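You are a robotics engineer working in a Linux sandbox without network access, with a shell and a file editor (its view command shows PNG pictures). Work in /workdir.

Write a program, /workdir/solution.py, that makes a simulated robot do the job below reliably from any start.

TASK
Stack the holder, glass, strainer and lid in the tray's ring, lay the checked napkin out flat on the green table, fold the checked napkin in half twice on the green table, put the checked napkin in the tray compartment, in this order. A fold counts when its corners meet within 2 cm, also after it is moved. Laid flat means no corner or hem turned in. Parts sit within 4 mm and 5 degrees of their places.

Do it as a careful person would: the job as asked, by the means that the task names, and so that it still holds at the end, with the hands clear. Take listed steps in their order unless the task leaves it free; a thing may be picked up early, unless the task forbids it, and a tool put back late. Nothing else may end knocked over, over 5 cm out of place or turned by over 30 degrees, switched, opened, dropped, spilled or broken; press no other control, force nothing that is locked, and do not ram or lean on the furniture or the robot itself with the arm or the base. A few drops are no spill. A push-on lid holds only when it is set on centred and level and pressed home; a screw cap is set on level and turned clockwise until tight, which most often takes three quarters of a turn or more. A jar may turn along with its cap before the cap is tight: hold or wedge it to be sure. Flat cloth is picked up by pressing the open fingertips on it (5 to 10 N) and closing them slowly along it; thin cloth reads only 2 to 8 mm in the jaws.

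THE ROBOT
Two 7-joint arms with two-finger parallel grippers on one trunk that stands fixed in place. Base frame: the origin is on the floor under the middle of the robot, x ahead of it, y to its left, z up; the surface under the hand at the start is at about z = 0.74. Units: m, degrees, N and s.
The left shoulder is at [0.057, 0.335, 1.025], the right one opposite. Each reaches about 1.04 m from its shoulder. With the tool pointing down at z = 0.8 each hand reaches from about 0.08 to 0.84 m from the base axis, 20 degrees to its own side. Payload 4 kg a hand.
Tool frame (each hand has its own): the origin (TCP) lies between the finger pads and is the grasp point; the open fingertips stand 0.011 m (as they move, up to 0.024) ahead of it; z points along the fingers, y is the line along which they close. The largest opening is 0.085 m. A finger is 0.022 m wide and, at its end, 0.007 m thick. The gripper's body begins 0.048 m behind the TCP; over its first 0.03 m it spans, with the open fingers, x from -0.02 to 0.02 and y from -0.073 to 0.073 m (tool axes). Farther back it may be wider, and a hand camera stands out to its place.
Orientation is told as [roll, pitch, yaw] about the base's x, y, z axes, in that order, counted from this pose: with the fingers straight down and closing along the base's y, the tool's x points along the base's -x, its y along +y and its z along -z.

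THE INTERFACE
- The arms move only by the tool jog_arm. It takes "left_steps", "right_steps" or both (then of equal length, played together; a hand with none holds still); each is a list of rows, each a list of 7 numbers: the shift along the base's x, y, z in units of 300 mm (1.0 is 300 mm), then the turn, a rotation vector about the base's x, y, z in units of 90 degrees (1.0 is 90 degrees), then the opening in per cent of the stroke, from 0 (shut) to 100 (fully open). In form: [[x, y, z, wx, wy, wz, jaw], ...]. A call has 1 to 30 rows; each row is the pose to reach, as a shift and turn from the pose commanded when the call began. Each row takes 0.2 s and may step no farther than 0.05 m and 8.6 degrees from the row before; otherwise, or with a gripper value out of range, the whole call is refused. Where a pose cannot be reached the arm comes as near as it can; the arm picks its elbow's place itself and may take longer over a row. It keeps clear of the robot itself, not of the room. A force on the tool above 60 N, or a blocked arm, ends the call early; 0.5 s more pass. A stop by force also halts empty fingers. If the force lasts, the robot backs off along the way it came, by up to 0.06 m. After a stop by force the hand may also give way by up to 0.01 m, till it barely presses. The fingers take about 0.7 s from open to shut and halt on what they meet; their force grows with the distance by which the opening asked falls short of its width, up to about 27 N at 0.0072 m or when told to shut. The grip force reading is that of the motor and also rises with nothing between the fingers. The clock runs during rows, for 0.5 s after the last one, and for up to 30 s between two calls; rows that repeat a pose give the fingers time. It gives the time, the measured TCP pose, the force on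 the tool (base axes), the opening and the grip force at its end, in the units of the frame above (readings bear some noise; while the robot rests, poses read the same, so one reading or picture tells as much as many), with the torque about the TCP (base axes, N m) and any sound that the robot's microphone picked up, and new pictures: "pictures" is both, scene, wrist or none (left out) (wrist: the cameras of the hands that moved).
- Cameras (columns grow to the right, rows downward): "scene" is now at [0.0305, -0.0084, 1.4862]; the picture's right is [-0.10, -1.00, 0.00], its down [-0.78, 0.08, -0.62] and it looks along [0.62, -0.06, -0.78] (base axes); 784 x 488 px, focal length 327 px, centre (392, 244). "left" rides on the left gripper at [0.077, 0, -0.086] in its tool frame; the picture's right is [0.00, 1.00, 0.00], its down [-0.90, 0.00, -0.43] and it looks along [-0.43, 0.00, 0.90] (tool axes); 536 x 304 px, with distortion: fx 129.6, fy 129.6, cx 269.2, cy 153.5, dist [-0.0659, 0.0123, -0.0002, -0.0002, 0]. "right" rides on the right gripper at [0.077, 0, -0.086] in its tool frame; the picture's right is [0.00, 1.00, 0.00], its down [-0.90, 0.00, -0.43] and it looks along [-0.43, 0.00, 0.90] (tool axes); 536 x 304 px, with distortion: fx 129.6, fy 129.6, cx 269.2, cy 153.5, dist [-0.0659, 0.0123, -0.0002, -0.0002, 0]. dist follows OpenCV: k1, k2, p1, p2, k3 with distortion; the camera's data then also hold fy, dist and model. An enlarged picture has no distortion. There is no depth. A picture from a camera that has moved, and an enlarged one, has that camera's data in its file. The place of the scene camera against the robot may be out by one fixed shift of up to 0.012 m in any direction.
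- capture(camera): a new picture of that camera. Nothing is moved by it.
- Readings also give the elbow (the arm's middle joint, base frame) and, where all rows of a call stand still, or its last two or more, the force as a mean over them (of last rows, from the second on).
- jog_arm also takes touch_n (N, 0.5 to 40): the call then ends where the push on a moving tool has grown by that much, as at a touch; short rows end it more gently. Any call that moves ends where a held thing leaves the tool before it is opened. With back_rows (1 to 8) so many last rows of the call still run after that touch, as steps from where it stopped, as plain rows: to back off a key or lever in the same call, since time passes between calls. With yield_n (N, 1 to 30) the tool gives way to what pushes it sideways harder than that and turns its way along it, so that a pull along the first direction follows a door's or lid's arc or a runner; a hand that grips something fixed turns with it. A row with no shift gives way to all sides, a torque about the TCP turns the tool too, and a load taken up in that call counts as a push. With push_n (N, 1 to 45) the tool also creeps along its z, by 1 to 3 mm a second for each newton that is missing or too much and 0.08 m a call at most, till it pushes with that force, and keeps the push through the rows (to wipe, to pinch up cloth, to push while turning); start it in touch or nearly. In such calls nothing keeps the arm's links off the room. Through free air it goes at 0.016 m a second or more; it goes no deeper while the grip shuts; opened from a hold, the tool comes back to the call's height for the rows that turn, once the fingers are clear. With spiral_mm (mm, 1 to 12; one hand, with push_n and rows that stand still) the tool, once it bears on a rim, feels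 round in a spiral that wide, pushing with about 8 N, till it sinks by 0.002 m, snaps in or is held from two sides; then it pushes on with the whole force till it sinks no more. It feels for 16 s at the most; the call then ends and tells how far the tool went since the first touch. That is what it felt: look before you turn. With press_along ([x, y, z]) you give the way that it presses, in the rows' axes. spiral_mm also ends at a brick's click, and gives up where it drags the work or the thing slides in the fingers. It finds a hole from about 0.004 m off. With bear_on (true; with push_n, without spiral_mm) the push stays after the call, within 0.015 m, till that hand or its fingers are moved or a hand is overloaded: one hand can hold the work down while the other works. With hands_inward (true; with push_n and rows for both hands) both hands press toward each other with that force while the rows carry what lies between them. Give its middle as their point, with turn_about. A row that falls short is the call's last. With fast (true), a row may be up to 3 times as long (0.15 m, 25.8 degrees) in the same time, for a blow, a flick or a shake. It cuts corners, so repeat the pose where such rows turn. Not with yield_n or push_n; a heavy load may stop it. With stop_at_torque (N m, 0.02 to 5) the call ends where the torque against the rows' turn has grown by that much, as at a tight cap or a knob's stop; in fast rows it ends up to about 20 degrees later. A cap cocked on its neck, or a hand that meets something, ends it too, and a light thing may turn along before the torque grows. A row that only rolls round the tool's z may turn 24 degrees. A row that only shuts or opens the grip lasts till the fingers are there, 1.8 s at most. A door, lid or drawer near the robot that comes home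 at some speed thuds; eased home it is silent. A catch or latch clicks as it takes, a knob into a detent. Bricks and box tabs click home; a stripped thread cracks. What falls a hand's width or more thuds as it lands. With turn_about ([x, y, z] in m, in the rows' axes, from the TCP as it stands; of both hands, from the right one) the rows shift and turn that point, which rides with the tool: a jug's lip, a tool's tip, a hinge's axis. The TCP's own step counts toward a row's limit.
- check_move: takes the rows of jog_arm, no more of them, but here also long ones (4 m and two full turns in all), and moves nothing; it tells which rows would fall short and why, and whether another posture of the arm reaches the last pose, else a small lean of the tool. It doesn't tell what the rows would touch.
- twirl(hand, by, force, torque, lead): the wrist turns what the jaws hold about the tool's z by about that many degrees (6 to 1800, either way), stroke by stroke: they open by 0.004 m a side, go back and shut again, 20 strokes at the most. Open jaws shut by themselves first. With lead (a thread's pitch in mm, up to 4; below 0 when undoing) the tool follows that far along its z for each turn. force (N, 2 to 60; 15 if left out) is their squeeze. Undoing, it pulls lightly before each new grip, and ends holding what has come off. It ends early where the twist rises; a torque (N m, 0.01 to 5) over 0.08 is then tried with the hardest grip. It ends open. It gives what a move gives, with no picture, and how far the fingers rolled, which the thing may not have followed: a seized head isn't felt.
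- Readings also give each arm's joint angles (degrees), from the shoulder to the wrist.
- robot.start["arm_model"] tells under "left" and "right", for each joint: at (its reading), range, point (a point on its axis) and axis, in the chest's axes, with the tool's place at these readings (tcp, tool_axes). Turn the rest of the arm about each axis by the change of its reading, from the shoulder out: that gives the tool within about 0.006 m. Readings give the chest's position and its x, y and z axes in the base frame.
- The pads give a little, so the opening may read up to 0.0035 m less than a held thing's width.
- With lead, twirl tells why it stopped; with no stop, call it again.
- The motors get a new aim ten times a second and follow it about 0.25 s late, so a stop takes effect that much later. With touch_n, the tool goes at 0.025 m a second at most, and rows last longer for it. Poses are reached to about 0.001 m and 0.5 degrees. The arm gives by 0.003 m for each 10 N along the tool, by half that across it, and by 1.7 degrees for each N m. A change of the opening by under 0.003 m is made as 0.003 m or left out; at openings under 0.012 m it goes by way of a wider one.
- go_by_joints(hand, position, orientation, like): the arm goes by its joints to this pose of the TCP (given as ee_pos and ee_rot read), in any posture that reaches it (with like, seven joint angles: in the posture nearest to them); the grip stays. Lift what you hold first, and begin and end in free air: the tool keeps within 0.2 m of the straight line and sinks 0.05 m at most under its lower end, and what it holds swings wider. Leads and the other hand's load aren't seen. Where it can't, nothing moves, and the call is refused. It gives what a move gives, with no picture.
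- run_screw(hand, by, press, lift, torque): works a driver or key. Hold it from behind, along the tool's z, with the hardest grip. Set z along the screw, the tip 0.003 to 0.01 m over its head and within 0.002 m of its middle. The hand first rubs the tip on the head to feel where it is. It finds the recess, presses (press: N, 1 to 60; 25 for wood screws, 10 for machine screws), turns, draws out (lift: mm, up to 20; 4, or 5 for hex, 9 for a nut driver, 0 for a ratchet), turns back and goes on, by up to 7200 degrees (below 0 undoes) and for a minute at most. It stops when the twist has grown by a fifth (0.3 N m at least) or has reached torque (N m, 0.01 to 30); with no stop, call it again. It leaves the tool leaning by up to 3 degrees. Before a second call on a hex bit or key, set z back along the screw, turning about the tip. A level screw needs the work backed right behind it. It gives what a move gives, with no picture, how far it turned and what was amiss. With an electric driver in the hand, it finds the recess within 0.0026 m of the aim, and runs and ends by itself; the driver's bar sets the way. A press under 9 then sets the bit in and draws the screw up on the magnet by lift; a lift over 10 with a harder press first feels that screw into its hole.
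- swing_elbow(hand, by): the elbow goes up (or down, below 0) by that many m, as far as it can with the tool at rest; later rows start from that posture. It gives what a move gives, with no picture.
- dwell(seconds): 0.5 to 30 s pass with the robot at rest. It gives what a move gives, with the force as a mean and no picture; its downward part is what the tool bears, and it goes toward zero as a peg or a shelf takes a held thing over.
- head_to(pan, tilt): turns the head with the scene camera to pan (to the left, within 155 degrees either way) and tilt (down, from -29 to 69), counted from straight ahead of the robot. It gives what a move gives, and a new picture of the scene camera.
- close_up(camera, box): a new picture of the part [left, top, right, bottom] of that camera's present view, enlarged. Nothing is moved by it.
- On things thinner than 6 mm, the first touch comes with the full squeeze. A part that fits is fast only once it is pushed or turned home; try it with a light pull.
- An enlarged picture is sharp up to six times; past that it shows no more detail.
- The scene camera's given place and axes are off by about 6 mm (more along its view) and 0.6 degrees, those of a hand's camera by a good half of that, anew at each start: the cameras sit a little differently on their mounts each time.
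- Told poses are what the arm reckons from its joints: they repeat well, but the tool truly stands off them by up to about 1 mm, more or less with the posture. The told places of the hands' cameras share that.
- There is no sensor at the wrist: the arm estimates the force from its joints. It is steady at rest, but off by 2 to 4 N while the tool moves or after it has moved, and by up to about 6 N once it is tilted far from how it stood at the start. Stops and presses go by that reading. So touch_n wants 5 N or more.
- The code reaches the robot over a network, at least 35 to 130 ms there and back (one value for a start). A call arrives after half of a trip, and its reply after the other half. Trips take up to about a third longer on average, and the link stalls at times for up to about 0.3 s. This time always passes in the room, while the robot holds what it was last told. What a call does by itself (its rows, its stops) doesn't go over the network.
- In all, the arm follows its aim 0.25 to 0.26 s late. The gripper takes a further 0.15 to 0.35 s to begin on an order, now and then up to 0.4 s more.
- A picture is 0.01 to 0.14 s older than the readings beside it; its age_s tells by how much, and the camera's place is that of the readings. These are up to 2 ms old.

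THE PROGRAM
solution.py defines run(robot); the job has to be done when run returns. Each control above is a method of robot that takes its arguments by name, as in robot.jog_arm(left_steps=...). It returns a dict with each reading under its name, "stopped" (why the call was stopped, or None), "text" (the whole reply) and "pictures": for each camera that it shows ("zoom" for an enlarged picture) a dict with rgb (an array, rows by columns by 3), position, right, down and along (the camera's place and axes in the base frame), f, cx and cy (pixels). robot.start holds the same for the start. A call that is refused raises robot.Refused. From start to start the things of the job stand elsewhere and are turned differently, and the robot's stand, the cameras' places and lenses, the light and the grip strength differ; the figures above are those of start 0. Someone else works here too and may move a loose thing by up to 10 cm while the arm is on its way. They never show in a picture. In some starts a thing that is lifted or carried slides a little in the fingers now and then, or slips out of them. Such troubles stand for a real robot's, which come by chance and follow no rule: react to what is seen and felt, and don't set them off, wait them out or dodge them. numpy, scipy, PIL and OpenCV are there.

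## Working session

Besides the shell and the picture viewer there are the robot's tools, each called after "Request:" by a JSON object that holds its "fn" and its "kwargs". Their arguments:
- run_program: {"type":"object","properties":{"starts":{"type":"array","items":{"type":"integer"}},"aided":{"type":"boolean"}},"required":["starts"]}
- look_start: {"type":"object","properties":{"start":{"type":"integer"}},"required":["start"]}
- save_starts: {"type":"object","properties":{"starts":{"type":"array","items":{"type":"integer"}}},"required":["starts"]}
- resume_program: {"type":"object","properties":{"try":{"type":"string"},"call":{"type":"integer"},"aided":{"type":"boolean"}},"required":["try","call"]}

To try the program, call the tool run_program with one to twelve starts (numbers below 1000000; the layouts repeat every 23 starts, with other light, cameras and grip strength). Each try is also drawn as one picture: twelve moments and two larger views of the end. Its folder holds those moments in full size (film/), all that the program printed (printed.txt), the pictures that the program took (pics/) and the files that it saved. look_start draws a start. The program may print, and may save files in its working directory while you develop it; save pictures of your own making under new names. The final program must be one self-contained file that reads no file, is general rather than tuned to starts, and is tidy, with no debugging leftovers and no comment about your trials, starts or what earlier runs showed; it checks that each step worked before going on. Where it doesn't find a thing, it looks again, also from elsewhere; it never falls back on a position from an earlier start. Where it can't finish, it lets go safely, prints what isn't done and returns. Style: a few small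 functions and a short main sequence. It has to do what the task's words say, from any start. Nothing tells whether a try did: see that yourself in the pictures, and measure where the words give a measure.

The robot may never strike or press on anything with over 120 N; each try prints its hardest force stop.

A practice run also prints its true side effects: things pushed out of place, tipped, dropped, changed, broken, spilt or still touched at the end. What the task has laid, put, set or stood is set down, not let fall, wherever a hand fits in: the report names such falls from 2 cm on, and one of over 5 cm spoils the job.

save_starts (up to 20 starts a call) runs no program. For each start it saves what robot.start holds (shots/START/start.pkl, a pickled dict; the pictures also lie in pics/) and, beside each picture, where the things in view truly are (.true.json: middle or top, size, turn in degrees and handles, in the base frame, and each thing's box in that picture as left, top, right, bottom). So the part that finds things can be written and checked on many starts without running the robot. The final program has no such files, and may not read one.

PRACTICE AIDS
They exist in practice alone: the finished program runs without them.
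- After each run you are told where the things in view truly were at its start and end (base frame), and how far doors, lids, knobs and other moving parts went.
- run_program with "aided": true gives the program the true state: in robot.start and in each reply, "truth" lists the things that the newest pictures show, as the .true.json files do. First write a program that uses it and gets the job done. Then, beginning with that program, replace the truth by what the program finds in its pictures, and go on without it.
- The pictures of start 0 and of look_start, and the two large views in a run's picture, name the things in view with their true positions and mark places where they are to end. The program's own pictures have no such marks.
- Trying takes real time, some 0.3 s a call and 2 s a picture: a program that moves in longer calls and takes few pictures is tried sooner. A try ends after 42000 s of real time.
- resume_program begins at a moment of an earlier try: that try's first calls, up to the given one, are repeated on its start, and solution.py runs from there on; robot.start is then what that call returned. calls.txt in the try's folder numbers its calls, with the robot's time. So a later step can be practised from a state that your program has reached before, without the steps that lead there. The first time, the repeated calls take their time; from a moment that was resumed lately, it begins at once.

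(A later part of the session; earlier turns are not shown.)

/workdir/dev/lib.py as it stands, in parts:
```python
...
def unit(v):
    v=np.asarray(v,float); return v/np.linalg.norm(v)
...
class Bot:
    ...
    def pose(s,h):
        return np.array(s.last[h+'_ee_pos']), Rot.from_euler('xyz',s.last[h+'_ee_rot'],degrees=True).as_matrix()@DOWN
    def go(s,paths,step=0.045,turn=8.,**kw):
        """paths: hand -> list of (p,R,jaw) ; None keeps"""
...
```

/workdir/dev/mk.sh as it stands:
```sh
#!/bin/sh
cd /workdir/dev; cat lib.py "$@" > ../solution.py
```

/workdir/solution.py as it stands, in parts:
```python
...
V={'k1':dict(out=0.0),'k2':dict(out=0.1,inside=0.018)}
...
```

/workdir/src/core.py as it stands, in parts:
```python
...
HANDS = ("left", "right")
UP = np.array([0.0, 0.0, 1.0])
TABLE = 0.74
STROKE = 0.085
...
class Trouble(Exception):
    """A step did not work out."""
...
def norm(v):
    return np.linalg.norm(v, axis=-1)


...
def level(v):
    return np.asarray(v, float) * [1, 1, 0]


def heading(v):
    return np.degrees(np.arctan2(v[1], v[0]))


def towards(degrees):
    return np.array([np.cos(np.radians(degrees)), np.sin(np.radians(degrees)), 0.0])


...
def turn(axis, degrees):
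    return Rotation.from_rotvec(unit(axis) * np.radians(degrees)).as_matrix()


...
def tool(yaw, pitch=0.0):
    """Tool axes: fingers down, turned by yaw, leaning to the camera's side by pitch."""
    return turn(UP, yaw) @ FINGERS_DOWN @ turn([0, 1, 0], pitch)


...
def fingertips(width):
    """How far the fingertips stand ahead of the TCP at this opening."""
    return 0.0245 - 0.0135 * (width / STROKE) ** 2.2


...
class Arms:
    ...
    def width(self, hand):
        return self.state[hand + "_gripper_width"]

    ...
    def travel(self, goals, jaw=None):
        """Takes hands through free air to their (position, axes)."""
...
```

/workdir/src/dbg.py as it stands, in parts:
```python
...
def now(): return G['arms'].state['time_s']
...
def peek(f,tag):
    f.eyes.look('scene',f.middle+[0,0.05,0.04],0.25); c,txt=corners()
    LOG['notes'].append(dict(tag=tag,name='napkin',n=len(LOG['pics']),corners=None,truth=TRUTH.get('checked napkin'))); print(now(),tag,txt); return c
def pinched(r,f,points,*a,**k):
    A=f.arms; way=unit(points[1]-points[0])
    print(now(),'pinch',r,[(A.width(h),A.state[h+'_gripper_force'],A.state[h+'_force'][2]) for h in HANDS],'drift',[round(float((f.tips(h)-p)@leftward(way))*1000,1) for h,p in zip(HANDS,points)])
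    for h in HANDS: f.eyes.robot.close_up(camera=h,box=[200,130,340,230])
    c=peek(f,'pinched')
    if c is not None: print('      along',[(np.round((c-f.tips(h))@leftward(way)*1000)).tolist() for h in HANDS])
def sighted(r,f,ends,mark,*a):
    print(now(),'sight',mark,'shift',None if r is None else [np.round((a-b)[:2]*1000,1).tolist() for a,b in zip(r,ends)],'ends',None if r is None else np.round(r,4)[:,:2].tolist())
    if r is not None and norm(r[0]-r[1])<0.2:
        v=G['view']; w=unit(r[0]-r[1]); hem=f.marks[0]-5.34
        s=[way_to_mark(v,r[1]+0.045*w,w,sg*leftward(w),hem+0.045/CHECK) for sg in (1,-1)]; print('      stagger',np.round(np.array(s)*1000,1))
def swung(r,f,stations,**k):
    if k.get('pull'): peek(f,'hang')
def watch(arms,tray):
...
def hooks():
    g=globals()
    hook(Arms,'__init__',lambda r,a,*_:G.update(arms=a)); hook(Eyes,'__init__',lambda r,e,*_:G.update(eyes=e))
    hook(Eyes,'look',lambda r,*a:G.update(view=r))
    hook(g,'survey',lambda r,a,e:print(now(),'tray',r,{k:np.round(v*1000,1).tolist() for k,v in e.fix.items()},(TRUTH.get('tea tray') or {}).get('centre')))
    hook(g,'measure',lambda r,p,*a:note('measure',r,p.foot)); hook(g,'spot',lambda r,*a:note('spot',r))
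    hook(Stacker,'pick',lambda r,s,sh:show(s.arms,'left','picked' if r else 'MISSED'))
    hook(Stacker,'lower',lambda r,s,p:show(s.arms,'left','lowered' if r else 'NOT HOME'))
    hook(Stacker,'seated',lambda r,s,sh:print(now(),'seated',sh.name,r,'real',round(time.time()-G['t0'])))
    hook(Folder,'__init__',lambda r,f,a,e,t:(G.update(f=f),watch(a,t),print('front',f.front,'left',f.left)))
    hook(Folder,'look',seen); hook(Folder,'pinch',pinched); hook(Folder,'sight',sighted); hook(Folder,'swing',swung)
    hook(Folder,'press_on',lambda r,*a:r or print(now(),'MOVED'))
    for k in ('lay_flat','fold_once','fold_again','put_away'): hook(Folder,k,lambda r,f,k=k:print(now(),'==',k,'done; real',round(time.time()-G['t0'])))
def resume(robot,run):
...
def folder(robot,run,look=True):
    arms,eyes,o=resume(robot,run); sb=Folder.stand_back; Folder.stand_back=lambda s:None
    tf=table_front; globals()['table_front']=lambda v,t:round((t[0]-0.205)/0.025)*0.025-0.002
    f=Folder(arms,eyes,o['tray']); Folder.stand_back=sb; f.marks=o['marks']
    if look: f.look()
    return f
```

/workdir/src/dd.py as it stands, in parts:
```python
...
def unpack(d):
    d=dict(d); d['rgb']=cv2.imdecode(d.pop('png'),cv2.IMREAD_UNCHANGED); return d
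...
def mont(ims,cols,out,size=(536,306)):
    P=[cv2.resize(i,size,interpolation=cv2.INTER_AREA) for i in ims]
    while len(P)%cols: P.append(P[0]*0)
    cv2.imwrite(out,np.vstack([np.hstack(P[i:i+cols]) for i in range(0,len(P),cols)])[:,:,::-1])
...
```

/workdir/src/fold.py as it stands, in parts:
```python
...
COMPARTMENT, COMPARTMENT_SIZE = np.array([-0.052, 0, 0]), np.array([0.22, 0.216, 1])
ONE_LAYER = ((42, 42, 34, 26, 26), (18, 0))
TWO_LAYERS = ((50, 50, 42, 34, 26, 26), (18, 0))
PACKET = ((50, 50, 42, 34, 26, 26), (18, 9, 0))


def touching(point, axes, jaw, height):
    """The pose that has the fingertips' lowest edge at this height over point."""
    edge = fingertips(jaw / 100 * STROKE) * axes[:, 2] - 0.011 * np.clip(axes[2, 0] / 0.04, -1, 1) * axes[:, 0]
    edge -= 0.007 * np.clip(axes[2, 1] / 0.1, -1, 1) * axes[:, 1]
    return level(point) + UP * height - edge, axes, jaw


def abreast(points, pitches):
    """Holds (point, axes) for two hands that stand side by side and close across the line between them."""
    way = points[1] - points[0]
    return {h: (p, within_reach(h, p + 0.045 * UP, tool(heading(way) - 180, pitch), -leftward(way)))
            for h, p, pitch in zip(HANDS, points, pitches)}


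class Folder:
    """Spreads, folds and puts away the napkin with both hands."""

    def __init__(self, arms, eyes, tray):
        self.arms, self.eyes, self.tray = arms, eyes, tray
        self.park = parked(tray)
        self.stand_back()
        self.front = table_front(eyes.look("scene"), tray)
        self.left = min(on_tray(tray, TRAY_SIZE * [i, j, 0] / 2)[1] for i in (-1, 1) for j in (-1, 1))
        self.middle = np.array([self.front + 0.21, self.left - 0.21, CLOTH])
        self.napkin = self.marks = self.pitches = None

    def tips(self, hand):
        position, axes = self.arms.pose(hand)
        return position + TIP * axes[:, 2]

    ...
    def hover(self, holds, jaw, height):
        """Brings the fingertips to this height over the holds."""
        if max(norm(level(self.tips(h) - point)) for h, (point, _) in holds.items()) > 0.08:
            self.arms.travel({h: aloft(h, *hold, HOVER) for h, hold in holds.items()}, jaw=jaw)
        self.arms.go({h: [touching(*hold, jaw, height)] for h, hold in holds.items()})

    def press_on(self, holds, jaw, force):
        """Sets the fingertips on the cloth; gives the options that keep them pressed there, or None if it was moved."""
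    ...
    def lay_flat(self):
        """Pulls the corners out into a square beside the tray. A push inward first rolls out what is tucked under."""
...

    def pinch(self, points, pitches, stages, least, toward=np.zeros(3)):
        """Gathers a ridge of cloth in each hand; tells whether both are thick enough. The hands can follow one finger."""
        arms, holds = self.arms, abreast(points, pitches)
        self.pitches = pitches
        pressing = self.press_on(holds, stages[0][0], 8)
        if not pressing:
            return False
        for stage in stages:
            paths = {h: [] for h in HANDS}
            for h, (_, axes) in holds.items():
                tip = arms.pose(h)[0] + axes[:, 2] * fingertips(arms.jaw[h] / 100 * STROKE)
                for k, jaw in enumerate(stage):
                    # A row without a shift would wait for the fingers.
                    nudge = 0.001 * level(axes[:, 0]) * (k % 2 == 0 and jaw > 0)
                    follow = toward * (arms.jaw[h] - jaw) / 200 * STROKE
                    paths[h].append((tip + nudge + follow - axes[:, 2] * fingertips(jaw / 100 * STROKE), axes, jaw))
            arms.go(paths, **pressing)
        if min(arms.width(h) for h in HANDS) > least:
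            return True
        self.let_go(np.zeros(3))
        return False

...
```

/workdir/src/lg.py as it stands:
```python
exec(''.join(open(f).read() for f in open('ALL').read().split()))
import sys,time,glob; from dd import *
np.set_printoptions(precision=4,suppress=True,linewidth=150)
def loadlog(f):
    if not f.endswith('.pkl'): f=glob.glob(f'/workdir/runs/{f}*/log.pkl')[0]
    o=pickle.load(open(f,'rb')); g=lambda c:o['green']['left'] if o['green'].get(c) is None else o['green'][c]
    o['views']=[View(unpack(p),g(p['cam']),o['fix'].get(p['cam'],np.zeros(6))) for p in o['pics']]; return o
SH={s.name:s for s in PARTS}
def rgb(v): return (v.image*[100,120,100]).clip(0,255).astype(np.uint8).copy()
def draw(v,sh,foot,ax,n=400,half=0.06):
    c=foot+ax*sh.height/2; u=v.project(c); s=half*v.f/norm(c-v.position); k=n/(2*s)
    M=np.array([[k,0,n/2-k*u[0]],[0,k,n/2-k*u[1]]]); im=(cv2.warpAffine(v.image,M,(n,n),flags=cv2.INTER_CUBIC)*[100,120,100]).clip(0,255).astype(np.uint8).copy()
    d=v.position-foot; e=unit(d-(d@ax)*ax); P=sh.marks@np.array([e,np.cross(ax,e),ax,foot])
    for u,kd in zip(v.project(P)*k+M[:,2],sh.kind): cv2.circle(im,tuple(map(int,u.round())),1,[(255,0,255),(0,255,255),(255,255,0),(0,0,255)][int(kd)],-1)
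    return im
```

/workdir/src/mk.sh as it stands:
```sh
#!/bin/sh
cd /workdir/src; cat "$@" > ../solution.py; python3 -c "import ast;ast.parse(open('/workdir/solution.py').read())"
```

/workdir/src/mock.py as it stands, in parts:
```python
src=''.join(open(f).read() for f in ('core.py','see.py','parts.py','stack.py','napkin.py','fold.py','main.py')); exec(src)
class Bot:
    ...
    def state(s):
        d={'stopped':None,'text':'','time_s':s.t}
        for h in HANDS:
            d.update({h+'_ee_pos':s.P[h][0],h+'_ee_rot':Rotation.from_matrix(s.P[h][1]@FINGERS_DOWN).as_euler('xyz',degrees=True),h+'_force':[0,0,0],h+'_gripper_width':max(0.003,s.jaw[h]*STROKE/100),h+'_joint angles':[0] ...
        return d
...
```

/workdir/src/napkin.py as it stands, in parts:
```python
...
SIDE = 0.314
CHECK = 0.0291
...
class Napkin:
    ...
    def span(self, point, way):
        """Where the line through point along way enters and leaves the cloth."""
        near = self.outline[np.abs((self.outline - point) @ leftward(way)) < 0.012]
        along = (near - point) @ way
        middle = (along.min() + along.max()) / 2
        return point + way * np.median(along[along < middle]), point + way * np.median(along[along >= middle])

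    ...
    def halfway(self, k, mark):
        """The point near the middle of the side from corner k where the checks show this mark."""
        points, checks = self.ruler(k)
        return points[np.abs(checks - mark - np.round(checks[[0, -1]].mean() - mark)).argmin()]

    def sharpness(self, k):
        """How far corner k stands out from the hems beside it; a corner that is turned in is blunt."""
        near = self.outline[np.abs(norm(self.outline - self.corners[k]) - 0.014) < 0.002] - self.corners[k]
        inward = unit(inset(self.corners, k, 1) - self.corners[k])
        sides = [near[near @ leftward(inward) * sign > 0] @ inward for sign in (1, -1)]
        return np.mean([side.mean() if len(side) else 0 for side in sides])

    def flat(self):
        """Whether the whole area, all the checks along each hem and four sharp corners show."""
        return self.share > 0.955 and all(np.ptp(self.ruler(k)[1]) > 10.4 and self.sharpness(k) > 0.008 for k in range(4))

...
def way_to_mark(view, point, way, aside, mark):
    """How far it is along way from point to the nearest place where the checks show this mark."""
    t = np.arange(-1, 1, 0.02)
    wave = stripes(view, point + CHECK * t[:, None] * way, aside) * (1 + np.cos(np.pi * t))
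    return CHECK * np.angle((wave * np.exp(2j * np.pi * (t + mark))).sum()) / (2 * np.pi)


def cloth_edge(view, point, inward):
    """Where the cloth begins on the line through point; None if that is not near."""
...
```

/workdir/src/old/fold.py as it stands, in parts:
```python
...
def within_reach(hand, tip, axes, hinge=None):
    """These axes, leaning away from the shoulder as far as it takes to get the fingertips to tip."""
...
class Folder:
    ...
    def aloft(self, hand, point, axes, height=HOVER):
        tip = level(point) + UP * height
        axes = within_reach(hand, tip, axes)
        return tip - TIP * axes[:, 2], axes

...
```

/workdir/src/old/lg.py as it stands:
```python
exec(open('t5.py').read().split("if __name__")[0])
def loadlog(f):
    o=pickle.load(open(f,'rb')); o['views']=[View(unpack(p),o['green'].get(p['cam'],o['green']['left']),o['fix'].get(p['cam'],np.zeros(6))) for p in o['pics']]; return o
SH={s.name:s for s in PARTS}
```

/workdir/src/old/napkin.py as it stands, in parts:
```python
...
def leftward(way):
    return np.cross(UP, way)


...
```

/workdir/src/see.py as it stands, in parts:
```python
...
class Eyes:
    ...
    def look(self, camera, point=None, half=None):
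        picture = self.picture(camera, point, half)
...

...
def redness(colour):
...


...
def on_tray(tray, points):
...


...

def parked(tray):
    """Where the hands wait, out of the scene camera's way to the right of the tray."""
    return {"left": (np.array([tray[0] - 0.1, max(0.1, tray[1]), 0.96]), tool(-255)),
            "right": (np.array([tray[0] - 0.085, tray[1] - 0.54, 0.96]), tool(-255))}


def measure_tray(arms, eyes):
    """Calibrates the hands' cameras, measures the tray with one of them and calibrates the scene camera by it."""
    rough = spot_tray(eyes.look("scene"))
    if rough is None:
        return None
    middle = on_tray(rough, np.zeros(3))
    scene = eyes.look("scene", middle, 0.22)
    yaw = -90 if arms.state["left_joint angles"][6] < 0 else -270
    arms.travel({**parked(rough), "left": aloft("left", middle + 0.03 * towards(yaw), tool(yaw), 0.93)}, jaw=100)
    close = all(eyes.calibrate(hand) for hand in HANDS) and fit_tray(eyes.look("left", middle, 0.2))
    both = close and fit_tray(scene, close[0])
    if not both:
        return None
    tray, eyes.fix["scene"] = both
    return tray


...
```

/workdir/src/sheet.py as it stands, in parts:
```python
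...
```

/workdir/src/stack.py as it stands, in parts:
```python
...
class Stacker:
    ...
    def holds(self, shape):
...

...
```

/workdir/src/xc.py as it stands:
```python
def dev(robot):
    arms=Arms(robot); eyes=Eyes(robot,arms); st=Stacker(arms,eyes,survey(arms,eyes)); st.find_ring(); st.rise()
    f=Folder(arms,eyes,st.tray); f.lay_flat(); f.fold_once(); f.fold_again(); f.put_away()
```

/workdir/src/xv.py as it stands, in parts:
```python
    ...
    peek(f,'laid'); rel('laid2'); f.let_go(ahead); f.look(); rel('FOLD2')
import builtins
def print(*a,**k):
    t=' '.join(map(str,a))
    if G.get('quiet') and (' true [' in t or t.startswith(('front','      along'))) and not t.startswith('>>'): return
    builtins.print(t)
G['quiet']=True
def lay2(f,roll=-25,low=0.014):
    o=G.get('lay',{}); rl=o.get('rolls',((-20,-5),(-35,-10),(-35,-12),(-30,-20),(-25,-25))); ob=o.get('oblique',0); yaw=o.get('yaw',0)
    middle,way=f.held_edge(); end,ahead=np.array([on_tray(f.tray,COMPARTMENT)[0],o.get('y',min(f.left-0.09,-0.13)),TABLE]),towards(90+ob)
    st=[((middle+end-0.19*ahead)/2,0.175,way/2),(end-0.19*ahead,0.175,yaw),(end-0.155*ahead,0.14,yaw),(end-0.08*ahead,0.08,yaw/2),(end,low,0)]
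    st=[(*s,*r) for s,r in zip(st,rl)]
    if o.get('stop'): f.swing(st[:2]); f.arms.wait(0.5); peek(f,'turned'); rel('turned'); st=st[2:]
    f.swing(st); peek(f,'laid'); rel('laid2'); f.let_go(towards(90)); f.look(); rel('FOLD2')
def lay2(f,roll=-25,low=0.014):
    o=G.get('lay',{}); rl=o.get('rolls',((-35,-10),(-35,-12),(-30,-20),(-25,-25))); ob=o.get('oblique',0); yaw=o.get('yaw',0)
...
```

```bash
cd /workdir/src; cp fold.py old/fold_v2.py; python3 - <<'EOF'
s=open('fold.py').read()
i=s.index('    def pinch(self'); head=s[:i]
head=head.replace('''ONE_LAYER = ((42, 42, 34, 26, 26), (18, 0))
TWO_LAYERS = ((50, 50, 42, 34, 26, 26), (18, 0))
PACKET = ((50, 50, 42, 34, 26, 26), (18, 9, 0))
''','''SPLAY = (14, -12)
TRAIL = 0.12
''').replace("self.napkin = self.marks = self.pitches = None","self.napkin = self.marks = None")
head=head.replace('''def abreast(points, pitches):''','''def abreast(points):''').replace("zip(HANDS, points, pitches)}","zip(HANDS, points, SPLAY)}")
head=head.replace('''class Folder:''','''def towing(start, ahead, end):
    """Points on a smooth way from start to end, each with the heading of a napkin that trails behind it."""
    t = np.linspace(0, 1, 200)[:, None]
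    bend = np.array([end[0], start[1] + 0.1, start[2]])
    points = level((1 - t) ** 3 * start + 3 * t * (1 - t) ** 2 * (start + 0.1 * ahead) + 3 * t ** 2 * (1 - t) * bend + t ** 3 * end)
    way = [(points[0], heading(ahead))]
    for before, point in zip(points, points[1:]):
        ahead = unit(point - before + TRAIL * ahead)
        if norm(point - way[-1][0]) > 0.016:
            way.append((point, heading(ahead)))
    return way + [(points[-1], heading(ahead))]


class Folder:''')
tail='''    def pinch(self, holds, jaw, toward=np.zeros(3)):
        """Gathers a ridge of cloth in each hand; tells whether all hold some. The hands can follow one finger."""
        arms = self.arms
        pressing = self.press_on(holds, jaw, 8)
        if not pressing:
            return False
        for stage in ((jaw, *range(jaw, 25, -8), 26), (18, 18)):
            paths = {h: [] for h in holds}
            for h, (_, axes) in holds.items():
                tip = arms.pose(h)[0] + axes[:, 2] * fingertips(arms.jaw[h] / 100 * STROKE)
                for k, narrower in enumerate(stage):
                    # A row without a shift would wait for the fingers.
                    nudge = 0.001 * level(axes[:, 0]) * (k % 2 == 0)
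                    follow = toward * (arms.jaw[h] - narrower) / 200 * STROKE
                    paths[h].append((tip + nudge + follow - axes[:, 2] * fingertips(narrower / 100 * STROKE), axes, narrower))
            with suppress(Slipped):
                arms.go(paths, **pressing)
        with suppress(Slipped):
            arms.go({h: [(arms.pose(h)[0] + 0.0015 * UP,), (None, None, 0)] for h in holds})
        if min(arms.width(h) for h in holds) > 0.0008:
            return True
        self.let_go(np.zeros(3), holds)
        return False

    def swing(self, stations, pull=0.0):
        """Carries the held edge through stations of (middle, height, heading, left roll, right roll)."""
        half = (norm(level(self.tips("right") - self.tips("left"))) + pull) / 2
        while stations:
            paths = {h: [] for h in HANDS}
            for middle, height, way, *rolls in stations:
                for h, side, pitch, roll in zip(HANDS, (-1, 1), SPLAY, rolls):
                    axes = turn(towards(way), roll) @ tool(way - 180, pitch)
                    paths[h].append(aloft(h, middle + side * half * towards(way), axes, TABLE + height))
            if not self.arms.go(paths, step=0.035):
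                return
            here = self.held_edge()[0]
            stations = stations[np.argmin([norm(level(middle) + UP * (TABLE + height) - here) for middle, height, *_ in stations]) + 1:]
        raise Trouble("the hands cannot carry the napkin all the way")

    def held_edge(self):
        left, right = self.tips("left"), self.tips("right")
        return (left + right) / 2, heading(right - left)

    def let_go(self, ahead, hands=HANDS):
        """Opens the fingers, keeping the one over the cloth where it is, and draws them off."""
        steps = [(ahead * jaw / 200 * STROKE + 0.001 * k * UP, jaw) for k, jaw in enumerate((15, 30, 30, 30), 1)]
        steps.append((0.02 * ahead + 0.045 * UP, 30))
        self.arms.go({h: [(self.arms.pose(h)[0] + shift, None, jaw) for shift, jaw in steps] for h in hands})

    def sight(self, ends, mark, jaw):
        """Measures both ends of a fold line with the hands' cameras; None if the cloth does not end there."""
        way = unit(ends[1] - ends[0])
        self.hover(abreast([end - 0.035 * way for end in ends]), jaw, 0.81)
        found = []
        for hand, end, inward in zip(HANDS, ends, (way, -way)):
            view = self.eyes.look(hand, end + 0.015 * inward, 0.05)
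            found.append(cloth_edge(view, end + leftward(way) * way_to_mark(view, end, leftward(way), inward, mark), inward))
        return None if any(end is None for end in found) else found

    def take_across(self, ends, mark, insets, jaw):
        """Pinches both ends of a fold line and lifts them until the two halves hang; tells whether that worked."""
        ends = self.sight(ends, mark, jaw)
        if ends is None:
            return False
        way = unit(ends[1] - ends[0])
        if not self.pinch(abreast((ends[0] + insets[0] * way, ends[1] - insets[1] * way)), jaw):
            return False
        middle, way = self.held_edge()
        self.swing([(middle, height, way, 0, 0) for height in (0.03, 0.175)], pull=0.003)
        return True

    def check_size(self, share, what):
        if abs(self.look().share / share - 1) > 0.12:
            raise Trouble(f"{what} has not come out even")

    def fold_once(self):
        """Lifts the middle line and lays the hanging halves down with the crease towards the tray.

        The half that comes to lie below is left a little longer, so that the next pinch takes both layers.
        """
        for _ in range(3):
            mark = self.marks[0] - 0.0025 / CHECK
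            left, right = self.napkin.halfway(3, -mark), self.napkin.halfway(1, mark)
            if self.take_across(self.napkin.span(left, unit(right - left)), mark, (0.006, 0.006), 42):
                break
            self.lay_flat()
        else:
            raise Trouble("the fingers do not get hold of the napkin")
        middle, way = self.held_edge()
        end, ahead = np.array([self.front + 0.03 + SIDE / 2, min(self.left - 0.09, -0.13), TABLE]), towards(90)
        self.swing([((middle + end - 0.19 * ahead) / 2, 0.175, way / 2, -20, -5),
                    (end - 0.19 * ahead, 0.175, 0, -35, -10), (end - 0.155 * ahead, 0.14, 0, -35, -12),
                    (end - 0.08 * ahead, 0.08, 0, -30, -20), (end, 0.012, 0, -25, -25)])
        self.let_go(ahead)
        self.check_size(1 / 2, "the first fold")

    def fold_again(self):
        """Lifts the middle of the folded strip and lays its halves down with the crease towards the robot."""
        for _ in range(3):
            napkin, mark = self.napkin, self.marks[1] - 0.001 / CHECK
            ends = napkin.span(napkin.halfway(1, mark), -leftward(unit(napkin.corners[3] - napkin.corners[0])))
            if self.take_across(ends, mark, (0.002, 0.0035), 50):
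                break
            self.look()
        else:
            raise Trouble("the fingers do not get hold of the napkin")
        end, ahead = np.array([on_tray(self.tray, COMPARTMENT)[0], self.held_edge()[0][1], TABLE]), towards(180)
        self.swing([(end - back * ahead, height, -90, roll, roll)
                    for back, height, roll in ((0.19, 0.175, 0), (0.155, 0.14, 5), (0.08, 0.08, 15), (0, 0.014, 25))])
        self.let_go(ahead)
        self.check_size(1 / 4, "the second fold")

    def scoop(self, ahead):
        """Takes the middle of the crease that faces about this way with the left hand; gives the way it truly faces."""
        for _ in range(3):
            corners = self.napkin.corners
            ahead = max(-leftward(unit(np.roll(corners, -1, 0) - corners)), key=lambda outward: outward @ ahead)
            edge, axes = self.napkin.span(self.napkin.centre, ahead)[1], tool(heading(ahead) + 90)
            axes = within_reach("left", edge + 0.04 * UP, axes, ahead)
            self.hover({"left": (edge + 0.03 * leftward(-ahead), axes)}, 50, 0.81)
            edge = cloth_edge(self.eyes.look("left", edge, 0.05), edge, -ahead)
            if edge is not None and self.pinch({"left": (edge + 0.003 * ahead, axes)}, 50, -ahead):
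                return ahead
            self.look()
        raise Trouble("the fingers do not get hold of the folded napkin")

    def tow(self, ahead):
        """Draws the napkin over the table and the tray's rim. It stays low, as its halves would shift if it hung."""
        end = on_tray(self.tray, COMPARTMENT + [0, 0.068, 0])
        places = [self.left - 0.12, self.left - 0.07, self.left - 0.03, self.left + 0.05, end[1] - 0.04, end[1]]
        path = []
        for k, (point, way) in enumerate(towing(self.tips("left"), ahead, end)):
            axes = turn(towards(way + 90), np.interp(k, [0, 2, 9], [0, 10, 20])) @ tool(way + 90)
            path.append(aloft("left", point, axes, TABLE + np.interp(point[1], places, [0.012, 0.04, 0.06, 0.06, 0.035, 0.018])))
        if self.arms.go({"left": path}, step=0.03):
            raise Trouble("the hand cannot draw the napkin all the way")
        self.let_go(towards(90), ["left"])

    def put_away(self):
        self.tow(self.scoop(towards(180)))
        self.middle = on_tray(self.tray, COMPARTMENT + 0.012 * UP)
        self.park["left"] = self.middle + [-0.05, 0.3, 0.22], tool(-255)
        corners = (self.look().corners - self.middle) @ turn(UP, self.tray[2])
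        if (np.abs(corners) > COMPARTMENT_SIZE / 2).any() or abs(4 * self.napkin.share - 1) > 0.2:
            raise Trouble("the napkin does not lie folded in the compartment")
'''
open('fold.py','w').write(head+tail)
n=open('napkin.py').read().replace("self.sharpness(k) > 0.008","self.sharpness(k) > 0.0072"); open('napkin.py','w').write(n)
e=open('see.py').read()
e=e.replace('''arms.travel({**parked(rough), "left": aloft("left", middle + 0.03 * towards(yaw), tool(yaw), 0.93)}, jaw=100)''','''arms.travel({"left": aloft("left", middle + 0.03 * towards(yaw), tool(yaw), 0.93),
                 "right": aloft("right", middle + [0, -0.5, 0], tool(-270), 0.9)}, jaw=100)''')
i=e.index('def parked'); j=e.index('def measure_tray'); parked=e[i:j]; e=e[:i]+e[j:]; open('see.py','w').write(e)
f=open('fold.py').read().replace('def touching(',parked+'def touching('); open('fold.py','w').write(f)
d=open('dbg.py').read()
i=d.index('def pinched'); j=d.index('def sighted')
d=d[:i]+'''def pinched(r,f,holds,*a,**k):
    A=f.arms; hs=list(holds); way=unit(holds['right'][0]-holds['left'][0]) if len(hs)==2 else towards(-90)
    print(now(),'pinch',r,[(A.width(h),A.state[h+'_gripper_force'],A.state[h+'_force'][2]) for h in hs],'drift',[round(float((f.tips(h)-holds[h][0])@leftward(way))*1000,1) for h in hs])
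    c=peek(f,'pinched')
    if c is not None: print('      along',np.round((c-f.tips('left'))@leftward(way)*1000).tolist())
    if len(hs)==1: rel('scooped')
def rel(tag):
    c,_=corners()
    if c is None: return
    d=lambda a,b:np.round((c[a]-c[b])*1000).astype(int).tolist()
    print(f'>> {tag}: c3-c0 {d(3,0)} c2-c1 {d(2,1)} c1-c0 {d(1,0)} c2-c0 {d(2,0)} max {round(max(norm(a-b) for a in c for b in c)*1000)}')
'''+d[j:]
d=d.replace("if k.get('pull'): peek(f,'hang')","if k.get('pull'): peek(f,'hang'); rel('hang'); print('      grips',[(f.arms.width(h),f.arms.state[h+'_gripper_force']) for h in HANDS])")
d=d.replace("print(now(),'==',k,'done; real',round(time.time()-G['t0'])))","(print(now(),'==',k,'done; real',round(time.time()-G['t0'])),k=='lay_flat' or rel(k)))")
d+='''
import builtins
def print(*a,**k):
    t=' '.join(map(str,a)); open('full.txt','a').write(t+'\\n')
    if G.get('quiet',True) and (' true [' in t or '| true' in t or t.startswith(('front','      along'))) and not t.startswith('>>'): return
    builtins.print(t)
def variant():
    import glob
    done=''.join(open(p).read() for p in glob.glob('/workdir/runs/0[3-9]*/printed.txt')+glob.glob('/workdir/runs/[1-9]*/printed.txt'))
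    for k,v in V.items():
        if f'VARIANT {k} ' not in done: print('VARIANT',k,v); return v
    raise Trouble('no variant left')
'''
open('dbg.py','w').write(d)
EOF
cat > x9.py <<'EOF'
def dev(robot):
    f=folder(robot,'035'); f.fold_again(); f.put_away()
EOF
./mk.sh $(cat ALL) dbg.py x9.py; cat mock.py
```

```text
src=''.join(open(f).read() for f in ('core.py','see.py','parts.py','stack.py','napkin.py','fold.py','main.py')); exec(src)
class Bot:
    Refused=ValueError
    def __init__(s,tray):
        s.P={h:list(parked(tray)[h]) for h in HANDS}; s.jaw=dict.fromkeys(HANDS,100); s.t=0; s.tray=tray; s.log=[]; s.j7={h:twist(h,*s.P[h]) for h in HANDS}; s.start=s.state()
        s.st=Sighting(Shape('s',[(34,0),(34,132)],[(1,1)],(1,1),[(0,1)]*3),on_tray(tray,RING_PLACE),UP)
    def state(s):
        d={'stopped':None,'text':'','time_s':s.t}
        for h in HANDS:
            d.update({h+'_ee_pos':s.P[h][0],h+'_ee_rot':Rotation.from_matrix(s.P[h][1]@FINGERS_DOWN).as_euler('xyz',degrees=True),h+'_force':[0,0,0],h+'_gripper_width':max(0.003,s.jaw[h]*STROKE/100),h+'_joint angles':[0]*6+[s.j7[h]*(1 if h=='left' else -1)]})
        return d
    def jog_arm(s,**k):
        P0={h:tuple(s.P[h]) for h in HANDS}; n=len(k.get('left_steps') or k.get('right_steps')); m=dict(stack=1,lo=1,hi=0,tw=0,hands=1,tray=1)
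        for i in range(n):
            pts={}
            for h in HANDS:
                if h+'_steps' in k:
                    r=np.array(k[h+'_steps'][i]); new=[P0[h][0]+0.3*r[:3],Rotation.from_rotvec(r[3:6]*np.pi/2).as_matrix()@P0[h][1]]
                    assert norm(new[0]-s.P[h][0])<0.05 and np.degrees(Rotation.from_matrix(new[1]@s.P[h][1].T).magnitude())<8.6
                    s.P[h]=new; s.jaw[h]=r[6]; s.j7[h]+=wrap(twist(h,*new)-s.j7[h])
                pts[h]=hand_points(*s.P[h],s.jaw[h]*STROKE/100); e=stretch(h,*s.P[h])
                q=pts[h]-[*s.tray[:2],TABLE]; out=(np.abs(q)-TRAY_SIZE/2)[:,:2].max(1); wall=np.hypot(np.maximum(0,np.abs(out+0.003)-0.003),np.maximum(0,q[:,2]-0.02)).min()
                m.update(stack=min(m['stack'],s.st.gap(pts[h])),lo=min(m['lo'],e),hi=max(m['hi'],e),tw=max(m['tw'],abs(s.j7[h])),tray=min(m['tray'],wall))
            m['hands']=min(m['hands'],norm(pts['left'][:,None]-pts['right']).min())
        s.t+=0.2*n+0.5; s.log.append(m); return s.state()
class N:
    def __init__(s,c): s.corners=np.array([[*p,CLOTH] for p in c]); s.centre=s.corners.mean(0); s.outline=np.vstack([np.linspace(a,b,300) for a,b in zip(s.corners,np.roll(s.corners,-1,0))]); s.share=cv2.contourArea(np.float32(s.corners[:,:2]))/SIDE**2
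    span=Napkin.span; flat=lambda s:True; still_in=lambda s,v:True; middle_mark=lambda s,k:0
    def halfway(s,k,m): return (s.corners[k]+s.corners[(k+1)%4])/2
class E:
    def look(s,*a): return None
def rect(x0,x1,y0,y1): return N([(x0,y0),(x0,y1),(x1,y1),(x1,y0)])
way_to_mark=lambda *a:0; cloth_edge=lambda v,p,i:p
for xe in (0.325,0.375,0.425):
  for ty in (-0.005,0.045,0.095,0.195):
    if xe==0.425 and ty<0: continue
    tray=np.array([xe+0.205,ty,0]); b=Bot(tray); a=Arms(b); table_front=lambda *a:xe; f=Folder(a,E(),tray); L=f.left; yc=min(L-0.09,-0.13); x2=max(0.485,xe+0.08)
    o=np.array([xe-0.375,ty+0.005]); q=[N(np.array([[0.587,-0.175],[0.435,-0.311],[0.70,-0.465],[0.83,-0.337]])+o),N(np.array([[0.403,-0.16],[0.394,-0.478],[0.71,-0.45],[0.716,-0.167]])+o),N(np.array([[0.403,-0.16],[0.394,-0.478],[0.70,-0.45],[0.708,-0.175]])+o),
       rect(xe+0.035,xe+0.35,L-0.04,L-0.355),rect(xe+0.02,xe+0.337,yc+0.01,yc-0.148),rect(x2-0.015,x2+0.14,yc+0.008,yc-0.148),rect(xe+0.08,xe+0.235,ty+0.078,ty-0.078)]
    spot_napkin=lambda *a:q.pop(0); out=[]
    for st in (f.lay_flat,f.fold_once,f.fold_again,f.put_away):
        b.log=[]; st(); out.append(' '.join(f"{k} {(max if k in('hi','tw') else min)(m[k] for m in b.log)*(1 if k=='tw' else 1000):.0f}" for k in b.log[0]))
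    print(xe,ty,round(b.t)); [print('    ',x) for x in out]
```

```bash
cd /workdir/src; python3 - <<'EOF'
f=open('fold.py').read().replace('self.hover({"left": (edge + 0.03 * leftward(-ahead), axes)}, 50, 0.81)','self.hover({"left": (edge, axes)}, 50, 0.81)'); open('fold.py','w').write(f)
m=open('mock.py').read().replace("x2=max(0.485,xe+0.08)","x2=xe+0.153"); open('mock.py','w').write(m)
EOF
python3 mock.py | awk 'NR%5==1||NR%5==4||NR%5==0' | paste - - - | sed 's/  */ /g'; ./mk.sh $(cat ALL) dbg.py x9.py
```

```text
0.325 -0.005 93	 stack 61 lo 284 hi 702 tw 92 hands 3 tray 56	 stack 39 lo 446 hi 715 tw 147 hands 98 tray 9
0.325 0.045 91	 stack 66 lo 273 hi 703 tw 98 hands 3 tray 56	 stack 39 lo 432 hi 707 tw 145 hands 80 tray 9
0.325 0.095 90	 stack 76 lo 272 hi 702 tw 102 hands 3 tray 60	 stack 39 lo 424 hi 698 tw 143 hands 57 tray 9
0.325 0.195 91	 stack 121 lo 272 hi 702 tw 102 hands 3 tray 108	 stack 35 lo 427 hi 698 tw 143 hands 14 tray 9
0.375 -0.005 93	 stack 55 lo 331 hi 703 tw 92 hands 3 tray 56	 stack 39 lo 493 hi 713 tw 144 hands 110 tray 9
0.375 0.045 91	 stack 60 lo 322 hi 699 tw 97 hands 3 tray 56	 stack 39 lo 481 hi 715 tw 142 hands 94 tray 9
0.375 0.095 90	 stack 74 lo 321 hi 699 tw 101 hands 3 tray 60	 stack 38 lo 474 hi 711 tw 140 hands 65 tray 9
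0.375 0.195 92	 stack 121 lo 321 hi 699 tw 101 hands 3 tray 108	 stack 35 lo 477 hi 711 tw 140 hands 11 tray 9
0.425 0.045 92	 stack 55 lo 371 hi 701 tw 97 hands 3 tray 56	 stack 39 lo 530 hi 715 tw 139 hands 108 tray 9
0.425 0.095 90	 stack 70 lo 370 hi 702 tw 100 hands 3 tray 60	 stack 38 lo 524 hi 712 tw 137 hands 81 tray 9
0.425 0.195 92	 stack 121 lo 370 hi 702 tw 100 hands 3 tray 108	 stack 35 lo 526 hi 712 tw 137 hands 14 tray 9
```

```bash
cd /workdir/src; sed -i 's/tray\[0\] - 0.085, tray\[1\] - 0.54, 0.96/tray[0] - 0.085, min(-0.45, tray[1] - 0.54), 0.96/' fold.py; grep -n "0.45" fold.py; ./mk.sh $(cat ALL) dbg.py x9.py
```

```text
15:            "right": (np.array([tray[0] - 0.085, min(-0.45, tray[1] - 0.54), 0.96]), tool(-255))}
```

Request:
{"fn": "resume_program", "kwargs": {"try": "039_start70", "call": 89, "aided": true}}

```text
start 70: the program ran to its end; ended at 171 s after 42 calls; force stops 0; side effects: none; picture: runs/059_start70/film.png
truly, at the start (base frame, m): glass holder middle [0.712, 0.372, 0.774], turned 6.0 degrees; tea glass middle [0.578, 0.415, 0.795], turned -13.0 degrees; tea strainer middle [0.47, 0.384, 0.783], turned -90.0 degrees; strainer lid middle [0.389, 0.403, 0.766], turned 74.0 degrees; checked napkin middle [0.562, -0.107, 0.751], its own corners [[0.485, 0.031, 0.741], [0.366, -0.135, 0.741], [0.649, -0.214, 0.741], [0.757, -0.072, 0.741]], 57% lying open; green table top [0.665, 0.11, 0.74], turned -90.0 degrees; tray compartment top [0.478, 0.195, 0.746], turned -90.0 degrees; narrow board middle [0.525, 0.384, 0.746], turned -90.0 degrees; tea tray middle [0.53, 0.195, 0.75], turned -90.0 degrees
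truly, at the end (base frame, m): glass holder middle [0.712, 0.372, 0.774], turned 6.0 degrees; tea glass middle [0.578, 0.415, 0.795], turned -13.0 degrees; tea strainer middle [0.47, 0.391, 0.783], turned -90.0 degrees; strainer lid middle [0.389, 0.403, 0.766], turned 74.0 degrees; checked napkin middle [0.478, 0.2, 0.749], its own corners [[0.397, 0.126, 0.747], [0.403, 0.125, 0.751], [0.407, 0.128, 0.749], [0.4, 0.123, 0.747]], 27% lying open; green table top [0.665, 0.11, 0.74], turned -90.0 degrees; tray compartment top [0.478, 0.195, 0.746], turned -90.0 degrees; narrow board middle [0.525, 0.384, 0.746], turned -90.0 degrees; tea tray middle [0.53, 0.195, 0.75], turned -90.0 degrees
116.5 sight -0.24184950975497 shift [[1.3, 2.3], [-2.7, -0.3]] ends [[0.4997, -0.1182], [0.4937, -0.2794]]
      stagger [9.7 9.6]
128.3 pinch True [(0.0034, 10.5, 7.7), (0.0034, 29.7, 9.1)] drift [1.9, 0.3]
>> hang: c3-c0 [2, 3, -4] c2-c1 [3, 11, -5] c1-c0 [10, 2, 2] c2-c0 [13, 13, -3] max 19
      grips [(0.0034, 8.9), (0.003, 29.6)]
142.6 == fold_again done; real 347
>> fold_again: c3-c0 [10, 4, 0] c2-c1 [0, 7, 0] c1-c0 [10, 0, 3] c2-c0 [10, 7, 3] max 13
157.4 pinch True [(0.003, 29.7, 7.2)] drift [13.1]
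>> scooped: c3-c0 [9, 5, 0] c2-c1 [0, 7, -1] c1-c0 [5, 2, 4] c2-c0 [5, 9, 3] max 11
170.7 == put_away done; real 635
>> put_away: c3-c0 [3, -3, 0] c2-c1 [4, 3, -2] c1-c0 [6, -1, 4] c2-c0 [10, 2, 2] max 10
real 634.5416874885559
```

```bash
cd /workdir/src; sed -i 's/arms.pose(h)\[0\] + 0.0015 \* UP,), (None, None, 0)/arms.pose(h)[0] + 0.003 * UP,), (None, None, 0)/' fold.py; ./mk.sh $(cat ALL) dbg.py xc.py
```

```text
(no output)
```

Request:
{"fn": "run_program", "kwargs": {"starts": [92,94], "aided": true}}

```text
start 92: the program ran to its end; ended at 196 s after 145 calls; force stops 0; side effects: none; picture: runs/060_start92/film.png
truly, at the start (base frame, m): glass holder middle [0.759, 0.194, 0.779], turned 115.0 degrees; tea glass middle [0.621, 0.229, 0.795], turned 45.0 degrees; tea strainer middle [0.531, 0.211, 0.783], turned -92.0 degrees; strainer lid middle [0.412, 0.24, 0.763], turned -164.0 degrees; checked napkin middle [0.632, -0.328, 0.751], its own corners [[0.587, -0.175, 0.741], [0.435, -0.311, 0.741], [0.694, -0.449, 0.741], [0.83, -0.337, 0.741]], 57% lying open; green table top [0.715, -0.09, 0.74], turned -90.0 degrees; tray compartment top [0.528, -0.005, 0.746], turned -90.0 degrees; narrow board middle [0.586, 0.209, 0.746], turned -92.0 degrees; tea tray middle [0.58, -0.005, 0.75], turned -90.0 degrees
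truly, at the end (base frame, m): glass holder middle [0.759, 0.194, 0.779], turned 115.0 degrees; tea glass middle [0.621, 0.229, 0.795], turned 45.0 degrees; tea strainer middle [0.531, 0.211, 0.783], turned -92.0 degrees; strainer lid middle [0.412, 0.24, 0.763], turned -164.0 degrees; checked napkin middle [0.572, -0.324, 0.741], its own corners [[0.409, -0.168, 0.741], [0.41, -0.482, 0.747], [0.727, -0.478, 0.741], [0.726, -0.161, 0.741]], 100% lying open; green table top [0.715, -0.09, 0.74], turned -90.0 degrees; tray compartment top [0.528, -0.005, 0.746], turned -90.0 degrees; tea tray middle [0.58, -0.005, 0.75], turned -90.0 degrees; narrow board middle [0.586, 0.209, 0.746], turned -92.0 degrees
8.7 tray [ 0.5801 -0.0051  0.0069] {'scene': [0.9, 1.2, -7.2, 10.3, 6.1, -2.6], 'left': [1.5, -3.3, 2.2, 2.0, -0.5, -3.7], 'right': [3.4, -1.6, 1.9, 0.7, -0.3, 0.6]} [0.58, -0.005, 0.75]
54.9 == lay_flat done; real 282
59.4 sight -0.27845228408986106 shift None ends None
102.6 == lay_flat done; real 478
107.2 sight -0.28764401069725354 shift None ends None
143.6   NEAR stack left 0.027
147.6 == lay_flat done; real 679
152.2 sight -0.28242332734654957 shift None ends None
190.1   NEAR stack left 0.027
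195.5 == lay_flat done; real 994
TROUBLE the fingers do not get hold of the napkin
real 994.2007071971893

start 94: the program ran to its end; ended at 184 s after 145 calls; force stops 0; side effects: none; picture: runs/060_start94/film.png
truly, at the start (base frame, m): glass holder middle [0.749, 0.306, 0.781], turned 66.0 degrees; tea glass middle [0.658, 0.25, 0.795], turned -90.0 degrees; tea strainer middle [0.575, 0.25, 0.783], turned -90.0 degrees; strainer lid middle [0.496, 0.31, 0.763], turned -103.0 degrees; checked napkin middle [0.634, -0.294, 0.752], its own corners [[0.567, -0.177, 0.741], [0.437, -0.3, 0.741], [0.71, -0.409, 0.741], [0.832, -0.28, 0.741]], 56% lying open; green table top [0.765, -0.04, 0.74], turned -90.0 degrees; tray compartment top [0.578, 0.045, 0.746], turned -90.0 degrees; narrow board middle [0.63, 0.25, 0.746], turned -90.0 degrees; tea tray middle [0.63, 0.045, 0.75], turned -90.0 degrees
truly, at the end (base frame, m): glass holder middle [0.749, 0.306, 0.781], turned 66.0 degrees; tea glass middle [0.658, 0.25, 0.795], turned -90.0 degrees; tea strainer middle [0.575, 0.25, 0.783], turned -90.0 degrees; strainer lid middle [0.496, 0.31, 0.763], turned -103.0 degrees; checked napkin middle [0.617, -0.27, 0.741], its own corners [[0.456, -0.114, 0.741], [0.455, -0.427, 0.742], [0.774, -0.425, 0.741], [0.772, -0.11, 0.741]], 99% lying open; green table top [0.765, -0.04, 0.74], turned -90.0 degrees; tray compartment top [0.578, 0.045, 0.746], turned -90.0 degrees; tea tray middle [0.63, 0.045, 0.75], turned -90.0 degrees; narrow board middle [0.63, 0.25, 0.746], turned -90.0 degrees
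8.6 tray [ 0.6295  0.044  -0.0133] {'scene': [2.5, 15.0, -3.9, 0.3, -6.0, 1.2], 'left': [0.2, 1.1, 2.4, -1.0, 4.7, 4.8], 'right': [-1.7, 3.6, 6.0, 0.7, -1.4, -3.3]} [0.63, 0.045, 0.75]
46.7   NEAR stack left 0.028
53.3 == lay_flat done; real 267
57.7 sight -0.28516707658590057 shift None ends None
92.7   NEAR stack left 0.027
96.6 == lay_flat done; real 446
100.2 sight -0.27761496635585964 shift None ends None
141.6 == lay_flat done; real 613
144.6 sight -0.28293157475793307 shift None ends None
184.4 == lay_flat done; real 873
TROUBLE the fingers do not get hold of the napkin
real 872.7160549163818
```

```bash
cd /workdir/src; python3 - <<'EOF'
exec(open('sheet.py').read())
ims=[]
for r in ('060_start92','060_start94'):
    o=loadlog(r); print(o['green'])
    k=[i for i,p in enumerate(o['pics']) if p['cam'] in HANDS and 50<p['t']<62]
    for i in k:
        p=o['pics'][i]; v=o['views'][i]; ims.append(unpack(p)['rgb']); ims.append(np.dstack([np.uint8(redness(v.image)>0.17)*255]*3)); print(p['cam'],p['t'],p['box'])
mont(ims,4,'/tmp/a.png',(450,260))
EOF
```

```text
{'scene': array([137.8906, 139.75  , 101.6328], dtype=float32), 'left': array([126.375 , 146.9375, 115.0195], dtype=float32), 'right': array([148.6719, 154.624 , 116.7432], dtype=float32)}
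left 59.4 [208, 102, 328, 170]
right 59.4 [197, 80, 335, 158]
right 59.4 [0, 0, 536, 304]
{'scene': array([104.8105, 124.208 , 100.7793], dtype=float32), 'left': array([110.8926, 129.6406, 103.9297], dtype=float32), 'right': array([57.1211, 55.7412, 49.1582], dtype=float32)}
left 57.7 [208, 99, 328, 167]
right 57.7 [202, 75, 342, 155]
right 57.7 [0, 0, 536, 304]
```

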